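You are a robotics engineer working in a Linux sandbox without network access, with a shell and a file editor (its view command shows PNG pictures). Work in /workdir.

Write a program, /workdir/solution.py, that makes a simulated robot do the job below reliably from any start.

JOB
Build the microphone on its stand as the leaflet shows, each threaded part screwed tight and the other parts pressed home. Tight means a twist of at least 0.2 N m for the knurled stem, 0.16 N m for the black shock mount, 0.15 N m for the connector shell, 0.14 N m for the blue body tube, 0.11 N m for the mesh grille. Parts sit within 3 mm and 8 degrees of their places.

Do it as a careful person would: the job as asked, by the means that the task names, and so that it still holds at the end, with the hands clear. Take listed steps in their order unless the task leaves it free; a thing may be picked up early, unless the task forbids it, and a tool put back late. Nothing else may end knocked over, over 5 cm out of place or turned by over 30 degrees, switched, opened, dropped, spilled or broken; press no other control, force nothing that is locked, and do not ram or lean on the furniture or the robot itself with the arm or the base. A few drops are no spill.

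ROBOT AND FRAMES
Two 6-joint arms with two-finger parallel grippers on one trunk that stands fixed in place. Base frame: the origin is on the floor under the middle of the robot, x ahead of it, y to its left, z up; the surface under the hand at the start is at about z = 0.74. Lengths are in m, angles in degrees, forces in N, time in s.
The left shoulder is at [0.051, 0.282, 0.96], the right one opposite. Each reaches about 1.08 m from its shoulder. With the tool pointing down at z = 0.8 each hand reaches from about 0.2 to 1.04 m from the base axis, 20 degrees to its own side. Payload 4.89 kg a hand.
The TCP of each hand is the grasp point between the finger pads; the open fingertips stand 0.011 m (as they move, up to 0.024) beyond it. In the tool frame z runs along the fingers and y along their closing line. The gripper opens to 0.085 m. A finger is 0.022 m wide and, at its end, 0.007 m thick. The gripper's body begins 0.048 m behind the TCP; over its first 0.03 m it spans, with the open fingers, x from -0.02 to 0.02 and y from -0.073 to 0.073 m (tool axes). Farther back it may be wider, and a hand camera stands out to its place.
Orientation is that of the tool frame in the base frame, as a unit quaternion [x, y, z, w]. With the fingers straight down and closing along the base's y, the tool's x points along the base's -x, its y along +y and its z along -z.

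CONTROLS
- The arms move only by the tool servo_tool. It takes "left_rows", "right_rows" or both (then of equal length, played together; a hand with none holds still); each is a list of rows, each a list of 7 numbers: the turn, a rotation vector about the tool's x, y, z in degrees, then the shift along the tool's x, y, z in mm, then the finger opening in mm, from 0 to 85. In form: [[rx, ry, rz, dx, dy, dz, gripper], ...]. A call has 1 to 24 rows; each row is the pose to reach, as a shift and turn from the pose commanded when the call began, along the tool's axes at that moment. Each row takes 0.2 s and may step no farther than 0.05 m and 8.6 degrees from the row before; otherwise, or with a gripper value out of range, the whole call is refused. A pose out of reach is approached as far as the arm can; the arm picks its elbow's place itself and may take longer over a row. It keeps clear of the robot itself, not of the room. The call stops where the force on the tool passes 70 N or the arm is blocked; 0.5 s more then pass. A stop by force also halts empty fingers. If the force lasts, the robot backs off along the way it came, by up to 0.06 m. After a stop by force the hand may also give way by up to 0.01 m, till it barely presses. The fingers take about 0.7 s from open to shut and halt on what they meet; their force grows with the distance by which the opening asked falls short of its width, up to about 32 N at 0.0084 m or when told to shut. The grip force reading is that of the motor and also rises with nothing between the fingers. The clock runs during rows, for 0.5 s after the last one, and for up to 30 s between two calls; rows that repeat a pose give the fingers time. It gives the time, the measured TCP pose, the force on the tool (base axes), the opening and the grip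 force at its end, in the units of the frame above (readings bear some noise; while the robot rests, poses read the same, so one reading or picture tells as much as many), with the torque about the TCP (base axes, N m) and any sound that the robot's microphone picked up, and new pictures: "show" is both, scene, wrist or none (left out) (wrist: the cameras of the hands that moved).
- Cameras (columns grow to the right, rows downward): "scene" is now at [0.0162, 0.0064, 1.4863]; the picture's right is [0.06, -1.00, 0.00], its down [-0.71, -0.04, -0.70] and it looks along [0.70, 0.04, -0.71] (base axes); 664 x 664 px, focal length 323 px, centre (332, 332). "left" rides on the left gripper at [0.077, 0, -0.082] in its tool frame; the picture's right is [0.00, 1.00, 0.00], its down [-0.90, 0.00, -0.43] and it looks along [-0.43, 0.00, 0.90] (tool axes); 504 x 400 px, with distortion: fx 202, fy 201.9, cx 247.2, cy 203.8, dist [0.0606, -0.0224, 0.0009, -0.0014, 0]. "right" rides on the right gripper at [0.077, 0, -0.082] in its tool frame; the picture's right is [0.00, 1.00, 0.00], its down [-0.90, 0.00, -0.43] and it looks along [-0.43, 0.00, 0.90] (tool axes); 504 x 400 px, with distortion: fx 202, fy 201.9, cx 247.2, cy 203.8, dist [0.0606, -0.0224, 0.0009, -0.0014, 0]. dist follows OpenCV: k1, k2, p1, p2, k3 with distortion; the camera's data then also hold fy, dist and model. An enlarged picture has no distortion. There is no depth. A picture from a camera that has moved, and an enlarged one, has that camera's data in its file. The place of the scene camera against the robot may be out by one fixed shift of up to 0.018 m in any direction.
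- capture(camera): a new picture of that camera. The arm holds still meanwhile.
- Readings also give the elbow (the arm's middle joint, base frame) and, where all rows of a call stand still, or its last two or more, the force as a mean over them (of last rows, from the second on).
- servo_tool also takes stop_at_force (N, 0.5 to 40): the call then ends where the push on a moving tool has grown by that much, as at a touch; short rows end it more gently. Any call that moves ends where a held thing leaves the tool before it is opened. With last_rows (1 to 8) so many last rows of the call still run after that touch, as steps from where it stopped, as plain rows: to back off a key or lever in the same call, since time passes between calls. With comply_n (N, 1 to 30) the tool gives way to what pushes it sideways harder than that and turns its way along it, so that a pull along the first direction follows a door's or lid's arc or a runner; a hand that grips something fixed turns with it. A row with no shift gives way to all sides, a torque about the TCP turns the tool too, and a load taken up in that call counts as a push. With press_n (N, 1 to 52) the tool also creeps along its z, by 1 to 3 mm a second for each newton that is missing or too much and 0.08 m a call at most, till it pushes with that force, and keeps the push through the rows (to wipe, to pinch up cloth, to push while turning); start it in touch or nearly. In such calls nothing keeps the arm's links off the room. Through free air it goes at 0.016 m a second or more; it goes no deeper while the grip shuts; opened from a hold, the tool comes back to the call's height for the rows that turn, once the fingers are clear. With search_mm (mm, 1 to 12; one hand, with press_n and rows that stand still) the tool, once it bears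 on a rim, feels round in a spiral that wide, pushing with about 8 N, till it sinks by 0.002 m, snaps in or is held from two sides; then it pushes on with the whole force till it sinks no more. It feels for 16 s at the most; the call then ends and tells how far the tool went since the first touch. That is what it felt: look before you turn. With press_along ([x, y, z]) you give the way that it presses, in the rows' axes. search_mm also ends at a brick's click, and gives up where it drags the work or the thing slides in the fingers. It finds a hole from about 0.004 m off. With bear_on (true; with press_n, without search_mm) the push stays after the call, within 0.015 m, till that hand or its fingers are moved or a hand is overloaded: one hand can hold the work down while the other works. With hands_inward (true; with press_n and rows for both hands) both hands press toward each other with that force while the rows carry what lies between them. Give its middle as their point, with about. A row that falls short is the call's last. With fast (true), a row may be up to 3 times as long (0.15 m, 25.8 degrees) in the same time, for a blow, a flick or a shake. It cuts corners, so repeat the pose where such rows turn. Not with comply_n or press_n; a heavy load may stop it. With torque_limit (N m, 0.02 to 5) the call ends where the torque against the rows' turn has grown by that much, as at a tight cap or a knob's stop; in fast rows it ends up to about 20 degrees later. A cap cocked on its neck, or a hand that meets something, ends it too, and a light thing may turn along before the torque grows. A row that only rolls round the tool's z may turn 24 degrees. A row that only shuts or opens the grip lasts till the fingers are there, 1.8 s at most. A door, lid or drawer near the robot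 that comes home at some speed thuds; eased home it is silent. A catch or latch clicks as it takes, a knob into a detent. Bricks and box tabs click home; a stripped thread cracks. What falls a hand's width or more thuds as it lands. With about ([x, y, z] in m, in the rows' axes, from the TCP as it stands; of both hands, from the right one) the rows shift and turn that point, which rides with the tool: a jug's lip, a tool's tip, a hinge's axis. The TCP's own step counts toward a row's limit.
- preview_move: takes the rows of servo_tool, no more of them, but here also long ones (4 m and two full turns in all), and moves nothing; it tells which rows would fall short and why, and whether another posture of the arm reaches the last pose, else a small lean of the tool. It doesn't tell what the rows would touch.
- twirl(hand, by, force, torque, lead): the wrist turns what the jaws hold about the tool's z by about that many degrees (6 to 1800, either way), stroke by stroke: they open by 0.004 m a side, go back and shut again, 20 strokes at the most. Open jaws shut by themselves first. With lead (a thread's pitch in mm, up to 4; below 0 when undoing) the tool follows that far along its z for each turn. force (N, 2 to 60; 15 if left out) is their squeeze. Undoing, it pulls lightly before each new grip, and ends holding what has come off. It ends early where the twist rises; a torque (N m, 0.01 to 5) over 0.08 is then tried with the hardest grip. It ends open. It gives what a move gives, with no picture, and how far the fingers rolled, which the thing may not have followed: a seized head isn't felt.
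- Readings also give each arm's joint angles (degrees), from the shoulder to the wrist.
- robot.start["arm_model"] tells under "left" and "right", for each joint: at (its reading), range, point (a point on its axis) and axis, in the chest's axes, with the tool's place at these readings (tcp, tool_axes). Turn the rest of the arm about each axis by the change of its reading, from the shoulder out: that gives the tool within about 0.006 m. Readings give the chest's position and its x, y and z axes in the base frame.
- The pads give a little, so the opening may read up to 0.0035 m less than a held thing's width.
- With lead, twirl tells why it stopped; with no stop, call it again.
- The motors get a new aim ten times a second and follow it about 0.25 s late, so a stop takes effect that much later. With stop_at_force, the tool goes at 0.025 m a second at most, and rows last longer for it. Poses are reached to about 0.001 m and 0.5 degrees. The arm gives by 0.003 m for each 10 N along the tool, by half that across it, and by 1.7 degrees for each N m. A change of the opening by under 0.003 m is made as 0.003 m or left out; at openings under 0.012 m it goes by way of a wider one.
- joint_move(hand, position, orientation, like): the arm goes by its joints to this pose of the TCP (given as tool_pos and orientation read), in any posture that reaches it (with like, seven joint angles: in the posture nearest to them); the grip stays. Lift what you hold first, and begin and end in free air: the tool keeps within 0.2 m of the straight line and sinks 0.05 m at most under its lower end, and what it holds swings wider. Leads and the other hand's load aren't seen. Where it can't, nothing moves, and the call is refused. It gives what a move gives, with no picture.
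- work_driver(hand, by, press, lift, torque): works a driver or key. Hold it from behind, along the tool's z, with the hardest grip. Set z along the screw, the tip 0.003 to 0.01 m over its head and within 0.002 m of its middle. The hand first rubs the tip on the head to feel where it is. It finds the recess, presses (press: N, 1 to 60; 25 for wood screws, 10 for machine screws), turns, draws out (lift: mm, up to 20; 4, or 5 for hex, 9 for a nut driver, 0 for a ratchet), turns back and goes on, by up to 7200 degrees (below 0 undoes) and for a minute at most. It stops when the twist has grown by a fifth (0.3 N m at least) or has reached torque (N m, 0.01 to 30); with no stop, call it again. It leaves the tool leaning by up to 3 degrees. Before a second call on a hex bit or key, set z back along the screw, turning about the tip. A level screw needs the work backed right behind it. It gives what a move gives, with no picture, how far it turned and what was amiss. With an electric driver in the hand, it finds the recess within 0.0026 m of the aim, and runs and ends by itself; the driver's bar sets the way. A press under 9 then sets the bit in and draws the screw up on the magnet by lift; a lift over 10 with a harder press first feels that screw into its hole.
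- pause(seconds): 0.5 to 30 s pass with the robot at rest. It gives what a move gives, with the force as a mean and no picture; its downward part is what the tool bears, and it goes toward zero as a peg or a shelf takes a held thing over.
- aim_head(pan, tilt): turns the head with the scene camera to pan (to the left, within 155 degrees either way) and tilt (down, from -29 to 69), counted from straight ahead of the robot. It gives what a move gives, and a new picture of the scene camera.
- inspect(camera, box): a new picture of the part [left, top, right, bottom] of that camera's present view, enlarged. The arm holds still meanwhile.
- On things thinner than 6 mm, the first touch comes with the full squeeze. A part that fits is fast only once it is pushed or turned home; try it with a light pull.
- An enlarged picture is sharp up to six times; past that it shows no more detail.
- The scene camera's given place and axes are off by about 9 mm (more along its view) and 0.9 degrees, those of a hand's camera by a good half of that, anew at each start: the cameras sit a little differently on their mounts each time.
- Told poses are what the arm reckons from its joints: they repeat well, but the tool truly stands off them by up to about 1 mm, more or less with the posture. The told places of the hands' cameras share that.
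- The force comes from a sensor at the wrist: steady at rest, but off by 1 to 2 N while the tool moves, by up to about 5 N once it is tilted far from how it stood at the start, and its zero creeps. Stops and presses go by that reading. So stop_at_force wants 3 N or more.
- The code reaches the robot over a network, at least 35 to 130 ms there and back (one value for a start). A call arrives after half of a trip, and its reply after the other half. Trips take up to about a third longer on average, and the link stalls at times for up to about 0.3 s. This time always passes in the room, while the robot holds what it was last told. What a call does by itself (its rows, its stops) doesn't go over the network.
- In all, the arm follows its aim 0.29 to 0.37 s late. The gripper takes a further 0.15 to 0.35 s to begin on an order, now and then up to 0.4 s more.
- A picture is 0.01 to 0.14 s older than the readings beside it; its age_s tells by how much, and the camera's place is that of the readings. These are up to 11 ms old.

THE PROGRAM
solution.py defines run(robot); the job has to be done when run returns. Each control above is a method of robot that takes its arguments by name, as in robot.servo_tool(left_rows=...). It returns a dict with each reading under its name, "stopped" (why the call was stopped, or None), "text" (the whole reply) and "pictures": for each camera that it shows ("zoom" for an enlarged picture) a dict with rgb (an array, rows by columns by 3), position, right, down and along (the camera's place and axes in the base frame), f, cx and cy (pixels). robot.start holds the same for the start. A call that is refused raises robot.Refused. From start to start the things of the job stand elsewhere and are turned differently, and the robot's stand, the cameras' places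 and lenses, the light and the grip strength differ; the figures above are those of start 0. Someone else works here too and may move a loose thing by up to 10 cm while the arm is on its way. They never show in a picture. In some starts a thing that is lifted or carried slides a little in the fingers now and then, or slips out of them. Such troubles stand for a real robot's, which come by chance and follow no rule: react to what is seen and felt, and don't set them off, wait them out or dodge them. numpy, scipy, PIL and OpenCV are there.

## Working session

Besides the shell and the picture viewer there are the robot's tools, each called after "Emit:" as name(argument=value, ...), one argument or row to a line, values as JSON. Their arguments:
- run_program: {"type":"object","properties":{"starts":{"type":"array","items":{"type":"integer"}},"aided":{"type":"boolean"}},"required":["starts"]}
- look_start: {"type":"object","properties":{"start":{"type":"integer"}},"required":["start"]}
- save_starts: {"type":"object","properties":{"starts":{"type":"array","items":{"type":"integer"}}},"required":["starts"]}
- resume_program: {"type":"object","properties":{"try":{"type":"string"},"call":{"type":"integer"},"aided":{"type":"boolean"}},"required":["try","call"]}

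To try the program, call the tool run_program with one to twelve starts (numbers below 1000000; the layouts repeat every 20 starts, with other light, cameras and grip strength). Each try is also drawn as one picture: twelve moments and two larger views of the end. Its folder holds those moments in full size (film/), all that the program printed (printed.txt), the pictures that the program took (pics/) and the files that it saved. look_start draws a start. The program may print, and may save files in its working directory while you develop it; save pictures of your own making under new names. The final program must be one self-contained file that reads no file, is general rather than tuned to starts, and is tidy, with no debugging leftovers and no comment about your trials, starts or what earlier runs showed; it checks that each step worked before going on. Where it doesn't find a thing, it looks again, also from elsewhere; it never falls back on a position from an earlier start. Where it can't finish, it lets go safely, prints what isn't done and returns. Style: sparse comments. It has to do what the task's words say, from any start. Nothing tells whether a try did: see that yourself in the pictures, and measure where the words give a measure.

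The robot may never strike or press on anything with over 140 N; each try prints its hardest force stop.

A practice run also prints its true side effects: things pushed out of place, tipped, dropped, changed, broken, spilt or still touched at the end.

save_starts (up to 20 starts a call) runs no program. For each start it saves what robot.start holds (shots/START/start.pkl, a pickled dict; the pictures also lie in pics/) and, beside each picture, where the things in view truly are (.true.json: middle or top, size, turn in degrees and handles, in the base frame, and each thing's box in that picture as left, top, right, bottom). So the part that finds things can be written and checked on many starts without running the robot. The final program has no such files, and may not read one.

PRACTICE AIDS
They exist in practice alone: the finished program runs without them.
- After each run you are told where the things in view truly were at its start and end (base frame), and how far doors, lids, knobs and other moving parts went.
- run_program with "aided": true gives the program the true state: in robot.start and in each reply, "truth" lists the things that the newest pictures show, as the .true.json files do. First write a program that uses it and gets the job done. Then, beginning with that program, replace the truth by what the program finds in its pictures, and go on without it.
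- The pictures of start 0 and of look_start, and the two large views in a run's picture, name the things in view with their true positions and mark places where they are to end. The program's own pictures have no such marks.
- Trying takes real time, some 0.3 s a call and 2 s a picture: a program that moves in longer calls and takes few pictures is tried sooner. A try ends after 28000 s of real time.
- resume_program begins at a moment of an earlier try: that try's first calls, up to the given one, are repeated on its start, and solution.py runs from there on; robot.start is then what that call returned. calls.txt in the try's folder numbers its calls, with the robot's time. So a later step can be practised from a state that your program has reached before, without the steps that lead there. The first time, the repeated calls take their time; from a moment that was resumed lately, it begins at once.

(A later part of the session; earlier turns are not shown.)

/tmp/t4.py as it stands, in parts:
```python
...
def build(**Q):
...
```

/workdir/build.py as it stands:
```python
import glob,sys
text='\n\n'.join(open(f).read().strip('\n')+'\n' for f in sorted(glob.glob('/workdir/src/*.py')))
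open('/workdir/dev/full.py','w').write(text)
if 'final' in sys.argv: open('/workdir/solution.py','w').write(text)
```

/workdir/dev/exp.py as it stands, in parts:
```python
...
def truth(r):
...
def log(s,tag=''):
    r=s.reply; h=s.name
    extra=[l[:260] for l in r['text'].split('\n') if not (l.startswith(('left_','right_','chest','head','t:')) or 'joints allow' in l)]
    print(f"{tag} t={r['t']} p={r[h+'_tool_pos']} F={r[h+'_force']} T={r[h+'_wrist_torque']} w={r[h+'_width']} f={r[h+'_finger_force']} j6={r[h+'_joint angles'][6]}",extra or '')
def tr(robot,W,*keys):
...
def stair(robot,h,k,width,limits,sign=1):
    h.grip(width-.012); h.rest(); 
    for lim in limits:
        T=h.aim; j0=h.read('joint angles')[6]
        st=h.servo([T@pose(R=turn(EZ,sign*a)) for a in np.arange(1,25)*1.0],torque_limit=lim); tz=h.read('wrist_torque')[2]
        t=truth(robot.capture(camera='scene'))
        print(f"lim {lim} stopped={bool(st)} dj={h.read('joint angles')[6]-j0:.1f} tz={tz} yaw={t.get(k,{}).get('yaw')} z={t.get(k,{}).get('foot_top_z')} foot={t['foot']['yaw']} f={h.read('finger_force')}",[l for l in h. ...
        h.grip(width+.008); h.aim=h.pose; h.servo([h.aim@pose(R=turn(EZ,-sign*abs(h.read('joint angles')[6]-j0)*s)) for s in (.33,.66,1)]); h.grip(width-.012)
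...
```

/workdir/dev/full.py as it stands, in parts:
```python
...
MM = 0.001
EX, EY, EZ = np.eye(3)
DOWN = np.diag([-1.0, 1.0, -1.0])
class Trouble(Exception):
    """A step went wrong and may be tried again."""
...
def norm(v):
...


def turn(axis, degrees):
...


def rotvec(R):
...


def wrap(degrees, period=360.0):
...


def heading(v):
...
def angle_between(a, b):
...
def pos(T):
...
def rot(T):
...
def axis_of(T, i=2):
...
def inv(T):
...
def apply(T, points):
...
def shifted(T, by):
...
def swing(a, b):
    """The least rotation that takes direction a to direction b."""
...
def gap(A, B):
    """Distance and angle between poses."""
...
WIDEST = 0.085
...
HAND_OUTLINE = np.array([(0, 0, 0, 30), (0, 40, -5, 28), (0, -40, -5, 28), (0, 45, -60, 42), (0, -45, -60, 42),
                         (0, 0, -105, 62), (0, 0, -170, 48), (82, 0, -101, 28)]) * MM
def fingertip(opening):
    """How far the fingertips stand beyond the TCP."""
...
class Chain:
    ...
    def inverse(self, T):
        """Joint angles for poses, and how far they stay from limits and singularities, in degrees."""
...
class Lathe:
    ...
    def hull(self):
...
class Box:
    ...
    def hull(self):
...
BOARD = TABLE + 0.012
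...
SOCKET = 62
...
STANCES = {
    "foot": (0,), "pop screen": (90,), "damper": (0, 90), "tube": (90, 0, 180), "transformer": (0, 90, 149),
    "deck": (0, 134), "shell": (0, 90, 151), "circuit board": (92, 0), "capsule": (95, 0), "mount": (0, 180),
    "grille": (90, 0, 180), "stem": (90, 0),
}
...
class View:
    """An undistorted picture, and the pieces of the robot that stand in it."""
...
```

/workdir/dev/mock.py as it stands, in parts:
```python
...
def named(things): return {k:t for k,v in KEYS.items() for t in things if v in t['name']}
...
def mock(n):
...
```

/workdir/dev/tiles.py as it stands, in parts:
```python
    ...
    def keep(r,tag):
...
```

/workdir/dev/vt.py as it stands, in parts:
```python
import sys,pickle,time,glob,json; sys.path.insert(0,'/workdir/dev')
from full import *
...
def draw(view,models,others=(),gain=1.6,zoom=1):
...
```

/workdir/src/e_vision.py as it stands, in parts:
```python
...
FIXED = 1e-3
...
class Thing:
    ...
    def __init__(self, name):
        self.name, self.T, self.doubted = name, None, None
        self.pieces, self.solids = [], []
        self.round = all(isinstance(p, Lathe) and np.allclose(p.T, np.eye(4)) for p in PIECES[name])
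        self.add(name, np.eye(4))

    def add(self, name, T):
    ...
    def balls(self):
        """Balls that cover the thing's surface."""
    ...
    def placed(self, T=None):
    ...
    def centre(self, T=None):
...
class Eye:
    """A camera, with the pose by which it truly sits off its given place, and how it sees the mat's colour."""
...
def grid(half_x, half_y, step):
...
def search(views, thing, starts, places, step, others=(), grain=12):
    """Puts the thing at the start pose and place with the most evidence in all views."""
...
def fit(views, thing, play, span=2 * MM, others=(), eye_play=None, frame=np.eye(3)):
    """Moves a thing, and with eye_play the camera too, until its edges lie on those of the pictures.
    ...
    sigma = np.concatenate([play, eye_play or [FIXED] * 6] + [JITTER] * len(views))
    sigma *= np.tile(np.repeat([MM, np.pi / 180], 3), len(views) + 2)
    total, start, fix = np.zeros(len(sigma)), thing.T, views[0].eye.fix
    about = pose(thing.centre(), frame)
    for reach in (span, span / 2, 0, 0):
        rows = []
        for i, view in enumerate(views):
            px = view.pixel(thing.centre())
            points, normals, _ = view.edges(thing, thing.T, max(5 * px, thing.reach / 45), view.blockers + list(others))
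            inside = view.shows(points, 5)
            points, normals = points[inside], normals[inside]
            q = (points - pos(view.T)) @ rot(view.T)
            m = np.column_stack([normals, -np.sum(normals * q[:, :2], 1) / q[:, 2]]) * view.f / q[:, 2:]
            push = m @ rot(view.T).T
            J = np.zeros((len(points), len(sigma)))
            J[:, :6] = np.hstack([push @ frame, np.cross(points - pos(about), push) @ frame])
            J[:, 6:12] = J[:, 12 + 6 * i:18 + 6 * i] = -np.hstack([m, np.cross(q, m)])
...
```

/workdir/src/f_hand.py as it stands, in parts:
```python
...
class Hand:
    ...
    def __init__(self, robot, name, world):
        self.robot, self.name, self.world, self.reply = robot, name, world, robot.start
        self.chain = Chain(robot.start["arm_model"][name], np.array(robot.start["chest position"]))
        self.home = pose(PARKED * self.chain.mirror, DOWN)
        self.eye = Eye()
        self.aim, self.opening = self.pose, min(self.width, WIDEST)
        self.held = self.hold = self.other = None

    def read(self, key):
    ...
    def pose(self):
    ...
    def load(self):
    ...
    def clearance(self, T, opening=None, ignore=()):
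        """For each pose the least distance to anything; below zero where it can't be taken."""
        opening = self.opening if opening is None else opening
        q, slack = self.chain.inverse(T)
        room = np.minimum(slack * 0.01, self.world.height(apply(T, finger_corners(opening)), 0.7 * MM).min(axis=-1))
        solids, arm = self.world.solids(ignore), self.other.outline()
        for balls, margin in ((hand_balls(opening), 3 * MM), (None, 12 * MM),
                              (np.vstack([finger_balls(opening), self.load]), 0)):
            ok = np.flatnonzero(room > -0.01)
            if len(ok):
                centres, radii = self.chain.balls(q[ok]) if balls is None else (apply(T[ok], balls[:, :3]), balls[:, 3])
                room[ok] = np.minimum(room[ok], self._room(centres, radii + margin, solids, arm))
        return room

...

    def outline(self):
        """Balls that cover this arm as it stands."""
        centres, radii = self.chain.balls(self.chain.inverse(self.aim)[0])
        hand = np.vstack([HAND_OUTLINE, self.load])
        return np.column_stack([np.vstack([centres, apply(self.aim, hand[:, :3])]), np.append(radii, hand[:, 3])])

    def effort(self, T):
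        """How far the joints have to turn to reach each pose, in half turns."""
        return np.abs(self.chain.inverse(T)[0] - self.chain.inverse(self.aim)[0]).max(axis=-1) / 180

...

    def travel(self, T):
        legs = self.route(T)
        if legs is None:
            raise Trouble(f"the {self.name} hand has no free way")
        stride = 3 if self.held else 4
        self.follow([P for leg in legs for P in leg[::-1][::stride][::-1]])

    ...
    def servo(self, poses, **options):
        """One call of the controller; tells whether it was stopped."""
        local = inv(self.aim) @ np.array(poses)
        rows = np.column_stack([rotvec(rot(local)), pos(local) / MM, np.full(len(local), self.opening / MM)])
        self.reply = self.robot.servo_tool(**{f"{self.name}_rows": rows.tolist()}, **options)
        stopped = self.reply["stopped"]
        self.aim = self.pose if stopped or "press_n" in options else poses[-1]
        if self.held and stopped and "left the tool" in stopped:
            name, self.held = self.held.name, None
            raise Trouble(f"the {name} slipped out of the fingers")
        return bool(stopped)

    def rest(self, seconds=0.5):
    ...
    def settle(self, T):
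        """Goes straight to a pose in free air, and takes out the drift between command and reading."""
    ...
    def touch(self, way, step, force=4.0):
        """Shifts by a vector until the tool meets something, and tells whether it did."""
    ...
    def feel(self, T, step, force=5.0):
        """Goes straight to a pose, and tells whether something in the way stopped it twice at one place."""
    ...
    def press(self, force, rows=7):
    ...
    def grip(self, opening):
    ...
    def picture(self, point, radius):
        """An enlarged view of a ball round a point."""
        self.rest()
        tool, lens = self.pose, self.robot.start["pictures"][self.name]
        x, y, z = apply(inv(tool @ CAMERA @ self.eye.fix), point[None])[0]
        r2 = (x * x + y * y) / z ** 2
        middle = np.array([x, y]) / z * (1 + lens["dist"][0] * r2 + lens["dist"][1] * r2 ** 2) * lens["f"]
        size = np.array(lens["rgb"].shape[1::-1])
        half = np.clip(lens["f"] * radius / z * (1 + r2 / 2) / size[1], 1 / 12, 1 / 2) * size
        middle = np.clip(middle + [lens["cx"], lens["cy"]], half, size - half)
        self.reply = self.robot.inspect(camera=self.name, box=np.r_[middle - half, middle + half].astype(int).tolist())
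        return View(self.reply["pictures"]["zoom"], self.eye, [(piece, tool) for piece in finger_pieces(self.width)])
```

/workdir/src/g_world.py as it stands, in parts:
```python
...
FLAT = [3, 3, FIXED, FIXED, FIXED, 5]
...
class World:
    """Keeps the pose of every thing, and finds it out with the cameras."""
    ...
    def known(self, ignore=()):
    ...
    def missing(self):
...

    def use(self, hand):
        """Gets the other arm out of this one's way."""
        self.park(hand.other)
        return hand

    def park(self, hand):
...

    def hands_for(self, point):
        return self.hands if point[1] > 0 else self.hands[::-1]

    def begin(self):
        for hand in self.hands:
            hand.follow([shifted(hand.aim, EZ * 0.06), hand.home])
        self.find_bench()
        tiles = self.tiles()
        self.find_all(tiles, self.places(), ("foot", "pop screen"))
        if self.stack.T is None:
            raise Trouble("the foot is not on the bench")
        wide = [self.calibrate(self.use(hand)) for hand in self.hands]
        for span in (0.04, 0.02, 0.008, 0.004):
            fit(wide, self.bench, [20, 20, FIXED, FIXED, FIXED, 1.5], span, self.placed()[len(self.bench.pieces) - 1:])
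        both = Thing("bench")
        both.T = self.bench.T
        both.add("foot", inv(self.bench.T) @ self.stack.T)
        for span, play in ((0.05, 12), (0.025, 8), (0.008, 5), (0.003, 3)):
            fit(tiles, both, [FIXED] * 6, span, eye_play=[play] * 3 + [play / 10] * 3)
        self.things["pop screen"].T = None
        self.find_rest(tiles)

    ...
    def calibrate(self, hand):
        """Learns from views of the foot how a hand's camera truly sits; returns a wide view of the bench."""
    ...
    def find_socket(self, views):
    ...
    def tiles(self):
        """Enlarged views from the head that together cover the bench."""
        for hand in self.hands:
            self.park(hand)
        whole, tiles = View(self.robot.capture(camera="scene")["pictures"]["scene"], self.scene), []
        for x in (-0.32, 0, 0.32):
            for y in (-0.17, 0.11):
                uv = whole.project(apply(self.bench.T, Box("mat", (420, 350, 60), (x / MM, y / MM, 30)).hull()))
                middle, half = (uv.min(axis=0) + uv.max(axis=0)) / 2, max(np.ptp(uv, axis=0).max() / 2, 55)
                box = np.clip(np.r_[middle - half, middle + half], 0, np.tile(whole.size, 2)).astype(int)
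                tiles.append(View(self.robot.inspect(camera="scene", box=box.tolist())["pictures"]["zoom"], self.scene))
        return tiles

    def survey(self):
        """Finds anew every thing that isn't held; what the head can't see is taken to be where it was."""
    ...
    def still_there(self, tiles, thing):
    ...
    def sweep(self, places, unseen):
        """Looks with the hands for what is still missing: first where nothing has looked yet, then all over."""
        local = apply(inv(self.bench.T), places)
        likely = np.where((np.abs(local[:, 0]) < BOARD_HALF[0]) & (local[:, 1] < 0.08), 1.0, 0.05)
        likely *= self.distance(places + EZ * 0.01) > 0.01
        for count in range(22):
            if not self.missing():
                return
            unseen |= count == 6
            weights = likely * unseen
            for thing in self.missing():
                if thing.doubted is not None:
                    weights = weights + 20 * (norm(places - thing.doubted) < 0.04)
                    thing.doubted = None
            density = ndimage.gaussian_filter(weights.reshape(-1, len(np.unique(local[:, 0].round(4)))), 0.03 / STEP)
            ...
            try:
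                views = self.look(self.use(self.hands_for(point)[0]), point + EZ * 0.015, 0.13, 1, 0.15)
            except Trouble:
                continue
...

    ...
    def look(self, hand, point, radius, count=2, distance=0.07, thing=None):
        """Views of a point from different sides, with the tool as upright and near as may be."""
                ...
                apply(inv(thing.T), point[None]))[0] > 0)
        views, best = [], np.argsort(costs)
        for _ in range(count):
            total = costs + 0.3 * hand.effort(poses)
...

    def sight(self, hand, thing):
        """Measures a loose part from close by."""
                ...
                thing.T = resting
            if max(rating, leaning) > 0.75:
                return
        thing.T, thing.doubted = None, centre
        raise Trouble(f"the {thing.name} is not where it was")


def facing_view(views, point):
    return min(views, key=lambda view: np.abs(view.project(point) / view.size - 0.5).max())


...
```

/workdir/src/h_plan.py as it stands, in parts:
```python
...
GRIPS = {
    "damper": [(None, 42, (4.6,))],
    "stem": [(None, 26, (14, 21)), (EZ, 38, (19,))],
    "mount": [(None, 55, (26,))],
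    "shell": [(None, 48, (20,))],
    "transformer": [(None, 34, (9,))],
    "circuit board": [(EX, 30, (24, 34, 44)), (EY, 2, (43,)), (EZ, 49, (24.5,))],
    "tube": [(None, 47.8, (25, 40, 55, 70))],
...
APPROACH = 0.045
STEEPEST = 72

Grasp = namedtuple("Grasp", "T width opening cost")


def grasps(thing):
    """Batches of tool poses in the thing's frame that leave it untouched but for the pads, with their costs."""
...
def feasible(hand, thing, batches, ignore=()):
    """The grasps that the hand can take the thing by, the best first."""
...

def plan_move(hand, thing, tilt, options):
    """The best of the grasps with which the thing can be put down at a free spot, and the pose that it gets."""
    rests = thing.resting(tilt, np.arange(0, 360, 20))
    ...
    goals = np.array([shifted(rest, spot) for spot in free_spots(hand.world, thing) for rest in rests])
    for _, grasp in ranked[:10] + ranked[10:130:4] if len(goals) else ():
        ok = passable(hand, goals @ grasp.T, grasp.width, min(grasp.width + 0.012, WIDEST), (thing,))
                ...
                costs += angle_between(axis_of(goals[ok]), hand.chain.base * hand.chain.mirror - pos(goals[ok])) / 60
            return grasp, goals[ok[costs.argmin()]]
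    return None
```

```bash
cd /workdir/src; python - <<'EOF'
s=open('f_hand.py').read()
s=s.replace("self.other.outline()","self.other.parked")
a=s.index("    def outline(self):"); b=s.index("    def effort(self, T):")
s=s[:a]+s[b:]
s=s.replace('''        self.eye = Eye()
''','''        centres, radii = self.chain.balls(self.chain.inverse(self.home)[0])
        self.parked = np.column_stack([np.vstack([centres, apply(self.home, HAND_OUTLINE[:, :3])]),
                                       np.append(radii, HAND_OUTLINE[:, 3])])
        self.eye = Eye()
''')
s=s.replace('''    def travel(self, T):
''','''    def park(self):
        if gap(self.aim, self.home)[0] > 0.01:
            self.travel(self.home)

    def travel(self, T):
        """Goes to a pose by a free way. Only one hand at a time leaves its parking place."""
        self.other.park()
''')
open('f_hand.py','w').write(s)
s=open('g_world.py').read()
a=s.index("    def use(self, hand):"); b=s.index("    def hands_for(self")
s=s[:a]+s[b:]
s=s.replace("self.calibrate(self.use(hand))","self.calibrate(hand)").replace("self.use(self.hands_for(point)[0])","self.hands_for(point)[0]").replace("self.park(hand)","hand.park()")
s=s.replace('''            if max(rating, leaning) > 0.75:
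                return
''','''            if max(rating, leaning) > 0.75:
                thing.seen_by = hand
                return
''')
s=s.replace('''        tiles = self.tiles()
        for thing in [thing for thing in self.known() if not self.still_there(tiles, thing)]:
            thing.T = None
''','''        tiles = self.tiles()
        for thing in self.things.values():
            thing.seen_by = None
        for thing in [thing for thing in self.known() if not self.still_there(tiles, thing)]:
            thing.T = None
''')
s=s.replace('''

def facing_view(''','''
    def sight_foot(self, hand):
        """Measures where the foot stands and how it is turned."""
        foot = pos(self.stack.T) + EZ * 0.02
        views = self.look(hand, foot, 0.11, 2, 0.09 + 0.5 * self.stack.hull[:, 2].max())
        self.sight_stack(hand, views, 0.014)
        self.find_socket(views)
        fit(views, self.stack, FLAT, 2 * MM, self.placed(self.stack))

    def sight_stack(self, hand, views, half=0.008):
        stack, others = self.stack, self.placed(self.stack)
        search(views, stack, stack.T[None], grid(half, half, 2 * MM), 2 * MM, others, grain=30)
        for span in (3 * MM, 1.5 * MM):
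            match = fit(views, stack, [3, 3, FIXED, FIXED, FIXED, 1], span, others)
        if np.mean(match) < 0.25:
            stack.T, stack.doubted = None, None
            raise Trouble("the stand is not where it was")
        stack.seen_by = hand


def facing_view(''')
open('g_world.py','w').write(s)
s=open('e_vision.py').read()
s=s.replace("self.name, self.T, self.doubted = name, None, None","self.name, self.T, self.doubted, self.seen_by, self.moves = name, None, None, None, 0")
s=s.replace("max(5 * px, thing.reach / 45)","max(5 * px, min(thing.reach / 45, 12 * px))")
open('e_vision.py','w').write(s)
s=open('h_plan.py').read()
s=s.replace('''Grasp = namedtuple("Grasp", "T width opening cost")
''','''Grasp = namedtuple("Grasp", "T width opening cost")
Move = namedtuple("Move", "cost hand thing grasp goal")
''')
s=s.replace('''def plan_move(hand, thing, tilt, options):
    """The best of the grasps with which the thing can be put down at a free spot, and the pose that it gets."""''','''def plan_move(hand, thing, tilt, options):
    """The best way to put the thing down at a free spot, at a tilt, with one of the given grasps."""''')
s=s.replace("    for _, grasp in ranked[:10]","    for cost, grasp in ranked[:10]")
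s=s.replace('''            return grasp, goals[ok[costs.argmin()]]
    return None
''','''            return Move(cost, hand, thing, grasp, goals[ok[costs.argmin()]])
    return None


def best_move(world, thing, lying_cost):
    """The best way to stand a thing up at a free spot, or else to lay it there."""
    moves = []
    for rank, hand in enumerate(world.hands_for(thing.centre())):
        options = feasible(hand, thing, grasps(thing))
        lying = [tilt for tilt in STANCES[thing.name] if abs(tilt - 90) < 10 and thing.tilt > 45]
        for tilt, extra in [(0, 0)] + [(tilt, lying_cost + 3 * thing.moves) for tilt in lying]:
            if move := plan_move(hand, thing, tilt, options):
                moves.append(move._replace(cost=move.cost + extra + 0.5 * rank))
        if any(move.cost < GOOD for move in moves):
            break
    return min(moves, key=lambda move: move.cost, default=None)


def next_move(world, part):
    """The next move toward having the part stand free: of the part itself, or of another that is in the way."""
    moves = [move for move in [best_move(world, part, 3)] if move]
    if not moves or moves[0].cost > GOOD + 2:
        loose = [thing for thing in world.known((part, world.stack)) if thing.name != "pop screen"]
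        near = sorted(loose, key=lambda thing: norm(thing.centre() - part.centre()) - thing.reach)[:3]
        for rank, thing in enumerate(near):
            if norm(thing.centre() - part.centre()) - thing.reach - part.reach < 0.05 + 0.05 * (not moves):
                if move := best_move(world, thing, 0):
                    moves.append(move._replace(cost=move.cost + 4 + 2 * rank + 4 * thing.moves))
    if not moves:
        raise Trouble(f"no hand can get at the {part.name}")
    return min(moves, key=lambda move: move.cost)
''')
s=s.replace("STEEPEST = 72\n","STEEPEST = 72\nGOOD = 4\n")
open('h_plan.py','w').write(s)
EOF
cat > i_job.py <<'EOF'
# ---------------------------------------------------------------- the job

# Heights of the part's bottom over the board in mm: when home, when set on loosely, and when it misses and
# meets the rim. Then the grasp from above: closing line, width and fingertip height in mm. Then the push that
# gets it to enter and the one that gets it home (N), or the twist that makes it tight (N m).
Joint = namedtuple("Joint", "name seat rest rim line width tips nudge push twist keyed", defaults=(0, 0, 0, False))
JOINTS = [
    Joint("damper", 20.5, 20.5, 41, None, 42, 1.8, nudge=8, push=14),
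    Joint("stem", 30, 33, 41, None, 26, 7, twist=0.27),
    Joint("mount", 58, 61, 68, None, 55, 21, twist=0.3),
    Joint("shell", 73, 76, 89, None, 48, 16, twist=0.6),
    Joint("transformer", 108, 117, 117, None, 34, 3, nudge=20, push=26, keyed=True),
    Joint("circuit board", 124, 133, 133, EY, 2, 35, nudge=20, push=26, keyed=True),
    Joint("tube", 101, 104, 108, None, 47.8, 58, twist=0.4),
    Joint("deck", 182, 184, 188, None, 22, 9.8, push=26),
    Joint("capsule", 202, 211, 211, EY, 9, 18, nudge=13, push=20, keyed=True),
    Joint("grille", 181, 184, 190.5, None, 50.3, 45, twist=0.26),
    Joint("pop screen", 22.5, 24, 37, EY, 11.6, 228, push=20, keyed=True),
]
SQUEEZE = 0.011
LEAD = 1.0


class Job:
    def __init__(self, robot):
        self.robot, self.world, self.todo = robot, World(robot), list(JOINTS)

    def do(self):
        self.world.begin()
        while self.todo:
            self.insist(self.todo[0])
            self.todo.pop(0)

    def insist(self, joint):
        for attempt in range(9):
            try:
                if attempt:
                    self.let_go()
                    self.world.survey()
                return self.build_in(joint)
            except Trouble as trouble:
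                print(f"{joint.name}: {trouble}")
        raise Trouble(f"the {joint.name} would not go in")

    def seat(self, joint, height=None):
        aside = -SOCKET if joint.name == "pop screen" else 0
        return self.world.stack.T @ pose(np.array([0, aside, joint.seat if height is None else height]) * MM)

    def over_seat(self, joint, T):
        """How far a pose of the part lies beside its seat, and above it."""
        offset = pos(T) - pos(self.seat(joint))
        return norm(offset[:2]), offset[2]

    def build_in(self, joint):
        world, part = self.world, self.world.things[joint.name]
        hand, grasp = self.prepare(joint, part)
        self.take(hand, part, grasp)
        beside, above = self.over_seat(joint, hand.pose @ hand.hold)
        if beside > 2 * MM or above > entry(joint):
            self.lift(hand)
            self.mate(hand, joint)
        if joint.twist:
            self.screw(hand, joint)
        else:
            self.push_home(hand, joint)
        self.release(hand, part, self.seat(joint, joint.rest))
        self.verify(hand, joint, part)
        world.stack.add(part.name, inv(world.stack.T) @ self.seat(joint))
        del world.things[part.name]

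    def prepare(self, joint, part):
        """Gets the part to stand where it can be taken from above; returns the hand and the grasp."""
        world, turned = self.world, not joint.keyed
        for _ in range(24):
            for thing in (part, world.stack):
                if thing.T is None:
                    raise Trouble(f"the {thing.name} is nowhere to be seen")
            hand, grasp = self.from_above(joint, part)
            if hand is None:
                move = next_move(world, part)
                if move.thing.seen_by is move.hand:
                    self.shift(move)
                else:
                    world.sight(move.hand, move.thing)
            elif not turned:
                world.sight_foot(hand)
                turned, world.stack.seen_by = True, None
            elif world.stack.seen_by is not hand:
                point = pos(self.seat(joint, joint.rim))
                world.sight_stack(hand, world.look(hand, point, 0.05))
            elif part.seen_by is not hand:
                self.sight_part(hand, joint, part)
            else:
                return hand, grasp
        raise Trouble(f"the {part.name} can't be got ready")

    def sight_part(self, hand, joint, part):
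        if self.over_seat(joint, part.T)[0] < 0.012 or (part.name == "pop screen" and part.tilt < 20):
            self.sight_upright(hand, part)
        else:
            self.world.sight(hand, part)

    def sight_upright(self, hand, part):
        """Measures a part that sticks in something; returns the views."""
        world, others = self.world, self.world.placed(part)
        top = part.hull[:, 2].max()
        radius = min(part.reach, 0.05)
        point = apply(part.T, EZ[None] * max(top - radius, top / 2))[0]
        views = world.look(hand, point, radius + 0.025, 2, 0.05 + min(radius, top / 2), part)
        shifts = np.concatenate([grid(0.008, 0.008, 2 * MM) + EZ * z * MM for z in range(-8, 13, 2)])
        search(views, part, part.T[None], shifts, 2 * MM, others, grain=int(part.reach / radius * 12))
        for span in (4 * MM, 2 * MM, MM):
            match = fit(views, part, [3, 3, 3, 3, 3, 3], span, others)
        if np.mean(match) < 0.25:
            part.T = None
            raise Trouble(f"the {part.name} is not where it was")
        part.seen_by = hand
        return views

    def from_above(self, joint, part):
        """A hand and an upright grasp that serve both to take the part and to set it in."""
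        if part.tilt < 20:
            spins = np.arange(0, 360, 15.0) if joint.line is None else np.array([0, 180.0])
            T = pose(EZ * (joint.tips * MM + fingertip(joint.width * MM)), turn(EZ, spins) @ DOWN)
            ignore = (self.world.stack,) * bool(self.over_seat(joint, part.T)[0] < 0.012)
            for hand in self.world.hands_for(part.centre()):
                for grasp in feasible(hand, part, [(T, joint.width * MM, 0)], ignore):
                    if self.seat_for(hand, joint, inv(grasp.T)) is not None:
                        return hand, grasp
        return None, None

    def seat_for(self, hand, joint, hold):
        """The part's seat, turned so that the hand has the most room there."""
        seats = self.seat(joint) @ pose(R=turn(EZ, np.arange(0, 360, 180.0 if joint.keyed else 15.0)))
        tools, ignore = seats @ inv(hold), (self.world.stack, self.world.things[joint.name])
        moves = [tools, shifted(tools, EZ * 0.05)]
        moves += [tools @ pose(R=turn(EZ, roll)) for roll in range(-60, 121, 30) if joint.twist]
        held, hand.held = hand.held, None
        room = np.min([hand.clearance(T, min(joint.width * MM + 0.02, WIDEST), ignore) for T in moves], axis=0)
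        hand.held = held
        wrist = hand.chain.inverse(tools)[0][:, 5]
        costs = hand.effort(tools) - 200 * np.minimum(room, 0.012) + 5 * (np.abs(wrist + 25) > 55) * bool(joint.twist)
        return seats[np.where(room > 0, costs, np.inf).argmin()] if room.max() > 0 else None

    def take(self, hand, part, grasp):
        T = part.T @ grasp.T
        hand.travel(T @ pose([0, 0, -APPROACH]), grasp.opening)
        hand.settle(hand.aim)
        part.seen_by = None
        if hand.feel(T, 4 * MM) and gap(hand.pose, T)[0] > 2.5 * MM:
            raise Trouble(f"something is in the way of the fingers at the {part.name}")
        hand.rest()
        hold = inv(hand.pose) @ part.T
        hand.grip(grasp.width - SQUEEZE)
        if not -4.5 * MM < hand.width - grasp.width < 2.5 * MM:
            raise Trouble(f"the fingers did not get hold of the {part.name}")
        hand.held, hand.hold, part.T = part, squared(hold, inv(grasp.T), part), None

    def lift(self, hand):
        rise = 0.03
        if hand.feel(shifted(hand.aim, EZ * rise), 3 * MM, 12):
            raise Trouble(f"the {hand.held.name} doesn't come free")

    def check_hold(self, hand):
        """Looks at the part in the fingers, and takes note if it has slid."""
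        part, others = hand.held, self.world.placed()
        view = hand.picture(part.centre(hand.pose @ hand.hold), min(part.reach + 0.015, 0.1))
        tool = hand.pose
        part.T = tool @ hand.hold
        for span in (6 * MM, 3 * MM, 1.5 * MM):
            match = fit([view], part, [3, FIXED, 3, FIXED, 6, FIXED], span, others, frame=rot(tool))
        seen, part.T = inv(tool) @ part.T, None
        distance, angle = gap(seen, hand.hold)
        if distance > 1.5 * MM or angle > 2.5:
            hand.hold = seen

    def shift(self, move):
        hand, thing = move.hand, move.thing
        thing.moves += abs(thing.tilt - angle_between(axis_of(move.goal), EZ)) < 45
        self.take(hand, thing, move.grasp)
        self.lift(hand)
        self.put_down(hand, move.goal)

    def put_down(self, hand, goal):
        hand.travel(shifted(goal @ inv(hand.hold), EZ * 0.025))
        self.check_hold(hand)
        T = goal @ inv(hand.hold)
        hand.line(shifted(T, EZ * 0.02))
        if not hand.feel(shifted(T, EZ * 3 * MM), 3 * MM):
            hand.feel(shifted(T, -EZ * 4 * MM), 0.7 * MM, 4)
        self.release(hand, hand.held, goal)

    def release(self, hand, part, T):
        hand.held = None
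        hand.grip(max(hand.opening, hand.width + 0.012 * (hand.opening < hand.width - MM)))
        hand.rest(0.8)
        part.T, part.seen_by = T, None
        hand.line(hand.aim @ pose([0, 0, -APPROACH]), 0.008)

    def mate(self, hand, joint):
        """Brings the held part over its seat and feels for the way in: touch, rise, shift a little, touch again."""
        seat = self.seat_for(hand, joint, hand.hold)
        if seat is None:
            raise Trouble("the hand has no room over the stand")
        rim = shifted(seat, EZ * (joint.rim - joint.seat) * MM)
        hand.travel(shifted(rim @ inv(hand.hold), EZ * 0.02))
        self.check_hold(hand)
        X = rim @ inv(hand.hold)

        def where():
            return pos(hand.pose @ hand.hold) - pos(rim)

        hand.settle(shifted(X, EZ * 0.012))
        hand.rest()
        bias, field = where() * [1, 1, 0], grid(4 * MM, 4 * MM, 0.1 * MM)
        belief = 1 / (1 + (norm(field) / (0.8 * MM)) ** 2) ** 2
        if hand.feel(shifted(X, EZ * 3 * MM - bias), 2 * MM):
            raise Trouble("the part met something above its place")
        for count in range(30):
            guess = field[ndimage.gaussian_filter(belief.reshape(81, 81), 3).argmax()]
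            T = shifted(X, guess - bias + EZ * 1.5 * MM)
            hand.servo([shifted(hand.aim, EZ * max(0, pos(T)[2] - pos(hand.aim)[2])),
                        shifted(T, np.array([1.5, -1.5, 1]) * MM), T])
            depth = (joint.rim - joint.seat) * MM - entry(joint)
            hand.touch(-EZ * (depth + 3 * MM), 0.3 * MM, 3.5)
            landed = where()
            if landed[2] > -depth and joint.nudge:
                hand.press(joint.nudge * (1 + count / 40))
            if where()[2] < -depth:
                return
            bias += (landed - guess) * [1, 1, 0] / (count + 2)
            belief *= 1 - 0.9 / (1 + np.exp(np.minimum((norm((field - landed)[:, :2]) / MM - 0.4) / 0.05, 50)))
        raise Trouble("the part found no way in")

    def above_seat(self, hand, joint):
        return self.over_seat(joint, hand.pose @ hand.hold)[1]

    def push_home(self, hand, joint):
        hand.feel(shifted(hand.aim, -EZ * (self.above_seat(hand, joint) + MM)), MM)
        for force in (joint.push, joint.push + 8):
            hand.press(force, 10)
            if self.above_seat(hand, joint) < MM:
                break

    def screw(self, hand, joint):
        hand.feel(shifted(hand.aim, -EZ * max(self.above_seat(hand, joint) - MM, MM)), 0.7 * MM, 4)
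        start, hand.held, turned = hand.pose, None, 0
        for _ in range(6):
            hand.reply = self.robot.twirl(hand=hand.name, by=720, force=10, torque=0.08, lead=LEAD)
            hand.aim, hand.opening = hand.pose, hand.width
            rolled = abs(hand.reply["fingers rolled"])
            turned += rolled
            if hand.reply["stopped"] and (turned > 900 or rolled < 60):
                break
        hand.line(pose(pos(hand.aim), rot(start)))
        hand.grip(joint.width * MM - SQUEEZE)
        firm = 0
        for _ in range(10):
            before = hand.pose
            stopped = hand.servo(hand.aim @ pose(R=turn(EZ, np.arange(1, 17.0))), torque_limit=joint.twist)
            firm = firm + 1 if stopped and gap(before, hand.pose)[1] < 2 + 4 * joint.twist else 0
            if firm == 2:
                return
        self.release(hand, self.world.things[joint.name], self.seat(joint, joint.rest))
        raise Trouble("the thread did not get tight")

    def verify(self, hand, joint, part):
        part.T = self.seat(joint)
        views = self.sight_upright(hand, part)
        beside, above = self.over_seat(joint, part.T)
        if beside > 2.5 * MM or abs(above) > 1.2 * MM or part.tilt > 4:
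            raise Trouble(f"it sits {beside / MM:.1f} mm beside and {above / MM:.1f} mm above its place")
        self.world.stack.seen_by = None

    def let_go(self):
        """Puts down what a hand holds and gets the fingers clear."""
        for hand in self.world.hands:
            if hand.held is not None:
                self.lift(hand)
                part = hand.held
                part.T = hand.pose @ hand.hold
                grasp = Grasp(inv(hand.hold), hand.width, hand.width + 0.012, 0)
                hand.held = None
                moves = [plan_move(hand, part, tilt, [grasp]) for tilt in (0, *STANCES[part.name])]
                hand.held, part.T = part, None
                goal = next((move.goal for move in moves if move), None)
                if goal is None:
                    raise Trouble(f"there is no place to put the {part.name} down")
                self.put_down(hand, goal)
            elif gap(hand.aim, hand.home)[0] > 0.01 and hand.clearance(hand.aim[None])[0] < 0.01:
                hand.grip(hand.width + 0.008)
                hand.feel(hand.aim @ pose([0, 0, -APPROACH]), 4 * MM, 10)


def entry(joint):
    """The height over its seat below which a part has surely entered."""
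    gap_to_rest = joint.rim - (joint.seat if joint.nudge else joint.rest)
    return (joint.rim - joint.seat - min(gap_to_rest / 2, 3)) * MM


def squared(hold, planned, part):
    """The part's pose in the hand once the pads have centred it."""
    if len(GRIPS[part.name]) and GRIPS[part.name][0][0] is None and abs(axis_of(planned)[1]) < 0.5:
        R = swing(axis_of(hold), axis_of(hold) * [1, 0, 1]) @ rot(hold)
    else:
        line = EY @ rot(planned)
        R = swing(rot(hold) @ line, EY) @ rot(hold)
    contact = apply(inv(planned), np.array([[0, 0, fingertip(0.03) - 0.008]]))[0]
    p = apply(hold, contact[None])[0] * [1, 0, 1]
    return pose(p - R @ contact, R)


def run(robot):
    job = Job(robot)
    try:
        job.do()
    except (Trouble, robot.Refused) as trouble:
        print(f"Stopped: {trouble}. Not built in: {', '.join(joint.name for joint in job.todo)}.")
    try:
        job.let_go()
        for hand in job.world.hands:
            hand.park()
    except (Trouble, robot.Refused) as trouble:
        print(f"The hands are not clear: {trouble}.")
EOF
python - <<'EOF'
s=open('f_hand.py').read()
s=s.replace('''    def travel(self, T):
        """Goes to a pose by a free way. Only one hand at a time leaves its parking place."""
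        self.other.park()
''','''    def travel(self, T, opening=None):
        """Goes to a pose by a free way. Only one hand at a time leaves its parking place."""
        self.other.park()
        self.opening = self.opening if opening is None else opening
''')
open('f_hand.py','w').write(s)
s=open('g_world.py').read()
s=s.replace('''        views, best = [], np.argsort(costs)
''','''        views, hand.opening = [], WIDEST
''')
open('g_world.py','w').write(s)
EOF
cd ..; python build.py
cat > dev/wrap.py <<'EOF'
"""Development wrapper: logs what the job does, against the truth where aided."""
import sys,os,time,pickle,functools,traceback; sys.path.insert(0,'/workdir/dev')
import full
from full import *
from mock import named
from vt import draw
np.set_printoptions(precision=2,suppress=True,linewidth=220)
S=type('S',(),dict(n=0,truth={},t=0,depth=0,job=None,pic=0,verbose=False,stop=None))
def say(*a): print('%4d %5.0f '%(S.n,S.t)+' '*S.depth,*a,flush=True)
class Spy:
    def __init__(s,robot): s._r=robot; s.start=robot.start; s.Refused=robot.Refused
    def __getattr__(s,k):
        def f(**kw):
            r=getattr(s._r,k)(**kw); S.n+=1; S.t=r.get('t',S.t)
            if 'truth' in r and r.get('pictures'): S.truth.update(named(r['truth']))
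            extra=[l[:90] for l in r['text'].split('\n') if l.startswith(('heard','fingers rolled','sound'))]
            h=kw.get('hand') or ('left' if 'left_rows' in kw else 'right')
            if extra or k=='twirl' or 'press_n' in kw or 'torque_limit' in kw or (S.verbose and k=='servo_tool'):
                say(' .',k[:5],{a:b for a,b in kw.items() if a in('press_n','torque_limit')} or '',extra or '',(r['stopped'] or '')[:18],'z%.1f'%((r[h+'_tool_pos'][2]-BOARD)/MM),'F',r[h+'_force'],'tz',r[h+'_wrist_torque'][2],'j6',r[h+'_joint angles'][6],'w%.1f'%(r[h+'_width']/MM))
            return r
        return f
def err(th,T=None):
    T=th.T if T is None else T
    t=S.truth.get(th.name)
    if T is None: return 'lost'
    if not t: return ''
    c=pos(T) if th.name=='foot' else th.centre(T); d=(c-t['centre'])/MM
    if th.name=='foot': return 'err %s yaw %.1f'%(d[:2],wrap(heading(axis_of(T,0))-t['yaw']))
    return 'err %s tilt %.0f/%.0f'%(d,angle_between(axis_of(T),EZ),t['tilt'])+(' yaw %.1f'%wrap(heading(axis_of(T,0))-t['yaw'],180) if th.name in('transformer','circuit board','capsule','pop screen') else '')
def hook(cls,name,before=None,after=None):
    f=getattr(cls,name)
    @functools.wraps(f)
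    def g(*a,**k):
        if before: before(*a,**k)
        try: r=f(*a,**k)
        except Trouble as e: say('!! in',name,e) if not hasattr(e,'told') else 0; e.told=1; raise
        if after: after(r,*a,**k)
        return r
    setattr(cls,name,g)
last={}
def _fit(r,views,thing,*a,**k): last['fit']=(r,views,thing,thing.T)
hook(full,'fit',after=_fit)
def shot(tag):
    r,views,th,T=last['fit']; keep=th.T; th.T=T
    cv2.imwrite('o%04d_%s.jpg'%(S.n,tag.replace(' ','')),np.hstack([draw(v,[th]) for v in views])[...,::-1]); th.T=keep
    return 'm%s'%r
def _rating(r,*a,**k): last['rating']=last.get('rating',[])[-3:]+[r]
hook(World,'rating',after=_rating)
hook(World,'calibrate',after=lambda r,w,h:say('calibrated',h.name,pos(h.eye.fix)/MM,rotvec(rot(h.eye.fix)),shot('cal'),err(w.stack),'mat',h.eye.mat))
hook(World,'find_rest',after=lambda r,w,t:[say('  ',th.name,err(th)) for th in w.things.values() if th.T is None or th.name in S.truth and th.name!='foot' and norm((th.centre()-S.truth[th.name]['centre'])[:2])>.004] and 0 or say('surveyed; missing',[t.name for t in w.missing()]))
hook(World,'sweep',before=lambda w,*a:w.missing() and say('sweep for',[t.name for t in w.missing()]))
hook(World,'sight',after=lambda r,w,h,th:say('sight',h.name,th.name,shot('sight'+th.name),np.array(last['rating'][-2:]),err(th)))
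hook(World,'sight_stack',after=lambda r,w,h,*a:say('stack',h.name,shot('stack'),err(w.stack)))
hook(World,'sight_foot',after=lambda r,w,h,*a:say('foot',h.name,err(w.stack)))
hook(Job,'sight_upright',after=lambda r,j,h,th:say('upright',th.name,shot('up'+th.name),err(th),'over seat',np.array(j.over_seat(j.todo[0],th.T))/MM))
def _save(j,joint):
    say('=====',joint.name,'cpu %.0f'%time.process_time()); w=j.world; hs=w.hands; keep=(j.robot,w.robot,[h.reply for h in hs])
    j.robot=w.robot=None
    for h in hs: h.robot=None; h.reply={k:v for k,v in h.reply.items() if k!='pictures'}
    pickle.dump(j,open('job_%s_%d.pkl'%(joint.name.replace(' ',''),S.n),'wb'))
    j.robot=w.robot=keep[0]
    for h in hs: h.robot=keep[0]
    if S.stop==joint.name: raise SystemExit
hook(Job,'insist',before=_save)
hook(Job,'shift',before=lambda j,m:say('shift',m.thing.name,m.hand.name,'cost %.1f'%m.cost,'lean %.0f->%.0f'%(angle_between(axis_of(m.thing.T@m.grasp.T),-EZ),angle_between(axis_of(m.goal@m.grasp.T),-EZ)),'tilt %.0f'%angle_between(axis_of(m.goal),EZ),'w%.0f'%(m.grasp.width/MM),'to',pos(m.goal)[:2]))
hook(Job,'take',after=lambda r,j,h,p,g:say('took',p.name,'w%.1f'%(h.width/MM),'f',h.read('finger_force'),'hold off plan',pos(h.hold)/MM-pos(inv(g.T))/MM))
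def _held(r,j,h):
    m=shot('hold'); T=last['fit'][3]; seen=inv(h.pose)@T; b=last['hold']
    say('hold',m,'seen-before',(pos(seen)-pos(b))/MM,rotvec(rot(seen)@rot(b).T),'' if h.hold is b else 'TAKEN',err(h.held,h.pose@h.hold))
hook(Job,'check_hold',before=lambda j,h:last.update(hold=h.hold),after=_held)
def _touch(r,h,way,step,force=4):
    if force==3.5 and h.held: j=S.job; say('  hop',(pos(h.pose@h.hold)-pos(j.seat(j.todo[0],j.todo[0].rim)))/MM,'S' if r else '',h.read('force'))
hook(Hand,'touch',after=_touch)
def run(robot,resume=None,stop=None,verbose=False):
    spy=Spy(robot); S.stop,S.verbose=stop,verbose
    if resume:
        import glob; f=glob.glob('/workdir/runs/%s*/job_%s_*.pkl'%resume)[0]; S.n=int(f[:-4].split('_')[-1])
        st=pickle.load(open('/workdir/shots/0/start.pkl','rb')); spy.start={**st,**robot.start,'pictures':st['pictures']}
        j=pickle.load(open(f,'rb')); j.robot=j.world.robot=spy
        for h in j.world.hands: h.robot=spy
        j.world.begin=lambda:0
        class Fake(Job):
            def __new__(c,r): return j
        S.job=j; del j.world.begin; World.begin=lambda s:0; full.Job=Fake
    else: hook(Job,'do',before=lambda j:setattr(S,'job',j))
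    try: full.run(spy)
    except SystemExit: pass
    except Exception: traceback.print_exc(file=sys.stdout)
    say('end cpu %.0f'%time.process_time())
EOF
cat > solution.py <<'EOF'
import sys; sys.path.insert(0,'/workdir/dev')
import wrap
def run(robot): wrap.run(robot,stop='shell')
EOF
python -c "
import sys; sys.path.insert(0,'dev'); import wrap"
```

```text
(no output)
```

Emit:
run_program(
  starts=[18],
  aided=true,
)

```text
start 18: the program ran to its end; ended at 16 s after 13 calls; force stops 0; side effects: none; picture: runs/039_start18/film.png
truly, at the start (base frame, m): heavy round stand foot middle [0.584, -0.002, 0.772], turned -90.0 degrees; red rubber damper middle [0.401, -0.035, 0.757], turned 9.0 degrees; knurled stem middle [0.562, 0.279, 0.765], turned -149.0 degrees; black shock mount middle [0.478, 0.254, 0.767], turned -167.0 degrees; connector shell middle [0.496, 0.352, 0.774], turned 5.0 degrees; copper output transformer middle [0.61, 0.348, 0.764], turned 25.0 degrees; green circuit board middle [0.425, -0.35, 0.757], turned -72.0 degrees; blue body tube middle [0.578, -0.161, 0.776], turned 96.0 degrees; cream capsule deck middle [0.719, -0.333, 0.766], turned -37.0 degrees; gold microphone capsule middle [0.58, -0.308, 0.758], turned 107.0 degrees; mesh grille middle [0.632, -0.365, 0.777], turned -175.0 degrees; pop screen middle [0.467, -0.301, 0.878], turned -90.0 degrees; microphone work board middle [0.659, -0.002, 0.754], turned -90.0 degrees; microphone leaflet middle [0.82, -0.003, 0.885], turned -90.0 degrees
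truly, at the end (base frame, m): heavy round stand foot middle [0.584, -0.002, 0.772], turned -90.0 degrees; red rubber damper middle [0.401, -0.035, 0.757], turned 9.0 degrees; knurled stem middle [0.562, 0.279, 0.765], turned -149.0 degrees; black shock mount middle [0.478, 0.254, 0.767], turned -167.0 degrees; connector shell middle [0.496, 0.352, 0.774], turned 5.0 degrees; copper output transformer middle [0.61, 0.348, 0.764], turned 25.0 degrees; green circuit board middle [0.425, -0.35, 0.757], turned -72.0 degrees; blue body tube middle [0.578, -0.161, 0.776], turned 96.0 degrees; cream capsule deck middle [0.719, -0.333, 0.766], turned -37.0 degrees; gold microphone capsule middle [0.58, -0.308, 0.758], turned 107.0 degrees; mesh grille middle [0.632, -0.365, 0.777], turned -175.0 degrees; pop screen middle [0.467, -0.301, 0.878], turned -90.0 degrees; microphone work board middle [0.659, -0.002, 0.754], turned -90.0 degrees; microphone leaflet middle [0.82, -0.003, 0.885], turned -90.0 degrees
Traceback (most recent call last):
  File "/workdir/dev/wrap.py", line 86, in run
    try: full.run(spy)
         ~~~~~~~~^^^^^
  File "/workdir/dev/full.py", line 1683, in run
    job.do()
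    ~~~~~~^^
  File "/workdir/dev/wrap.py", line 35, in g
    try: r=f(*a,**k)
           ~^^^^^^^^
  File "/workdir/dev/full.py", line 1396, in do
    self.world.begin()
    ~~~~~~~~~~~~~~~~^^
  File "/workdir/dev/full.py", line 988, in begin
    wide = [self.calibrate(hand) for hand in self.hands]
            ~~~~~~~~~~~~~~^^^^^^
  File "/workdir/dev/wrap.py", line 35, in g
    try: r=f(*a,**k)
           ~^^^^^^^^
  File "/workdir/dev/full.py", line 1018, in calibrate
    views = self.look(hand, foot.centre(), 0.135, 4, 0.11, foot) + self.look(hand, foot.centre(), 0.12, 2, 0.22, foot)
            ~~~~~~~~~^^^^^^^^^^^^^^^^^^^^^^^^^^^^^^^^^^^^^^^^^^^
  File "/workdir/dev/full.py", line 1186, in look
    views.append(hand.picture(point, radius))
                 ~~~~~~~~~~~~^^^^^^^^^^^^^^^
  File "/workdir/dev/full.py", line 929, in picture
    return View(self.reply["pictures"]["zoom"], self.eye, [(piece, tool) for piece in finger_pieces(self.width)])
                                                                                                    ^^^^^^^^^^
  File "/workdir/dev/full.py", line 749, in width
    return float(self.read("width"))
                 ~~~~~~~~~^^^^^^^^^
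  File "/workdir/dev/full.py", line 741, in read
    return np.array(self.reply[f"{self.name}_{key}"])
                    ~~~~~~~~~~^^^^^^^^^^^^^^^^^^^^^^
KeyError: 'left_width'
  13    16  end cpu 6
```

```bash
cd /workdir; python - <<'EOF'
s=open('src/f_hand.py').read()
s=s.replace('''        self.reply = self.robot.inspect(camera=self.name, box=np.r_[middle - half, middle + half].astype(int).tolist())
        return View(self.reply["pictures"]["zoom"], self.eye,''','''        reply = self.robot.inspect(camera=self.name, box=np.r_[middle - half, middle + half].astype(int).tolist())
        return View(reply["pictures"]["zoom"], self.eye,''')
open('src/f_hand.py','w').write(s)
EOF
python build.py; wc -l src/*.py dev/full.py
```

```text
   122 src/a_geom.py
   122 src/b_arm.py
   124 src/c_shapes.py
    61 src/d_parts.py
   281 src/e_vision.py
   209 src/f_hand.py
   302 src/g_world.py
   130 src/h_plan.py
   324 src/i_job.py
  1691 dev/full.py
  3366 total
```

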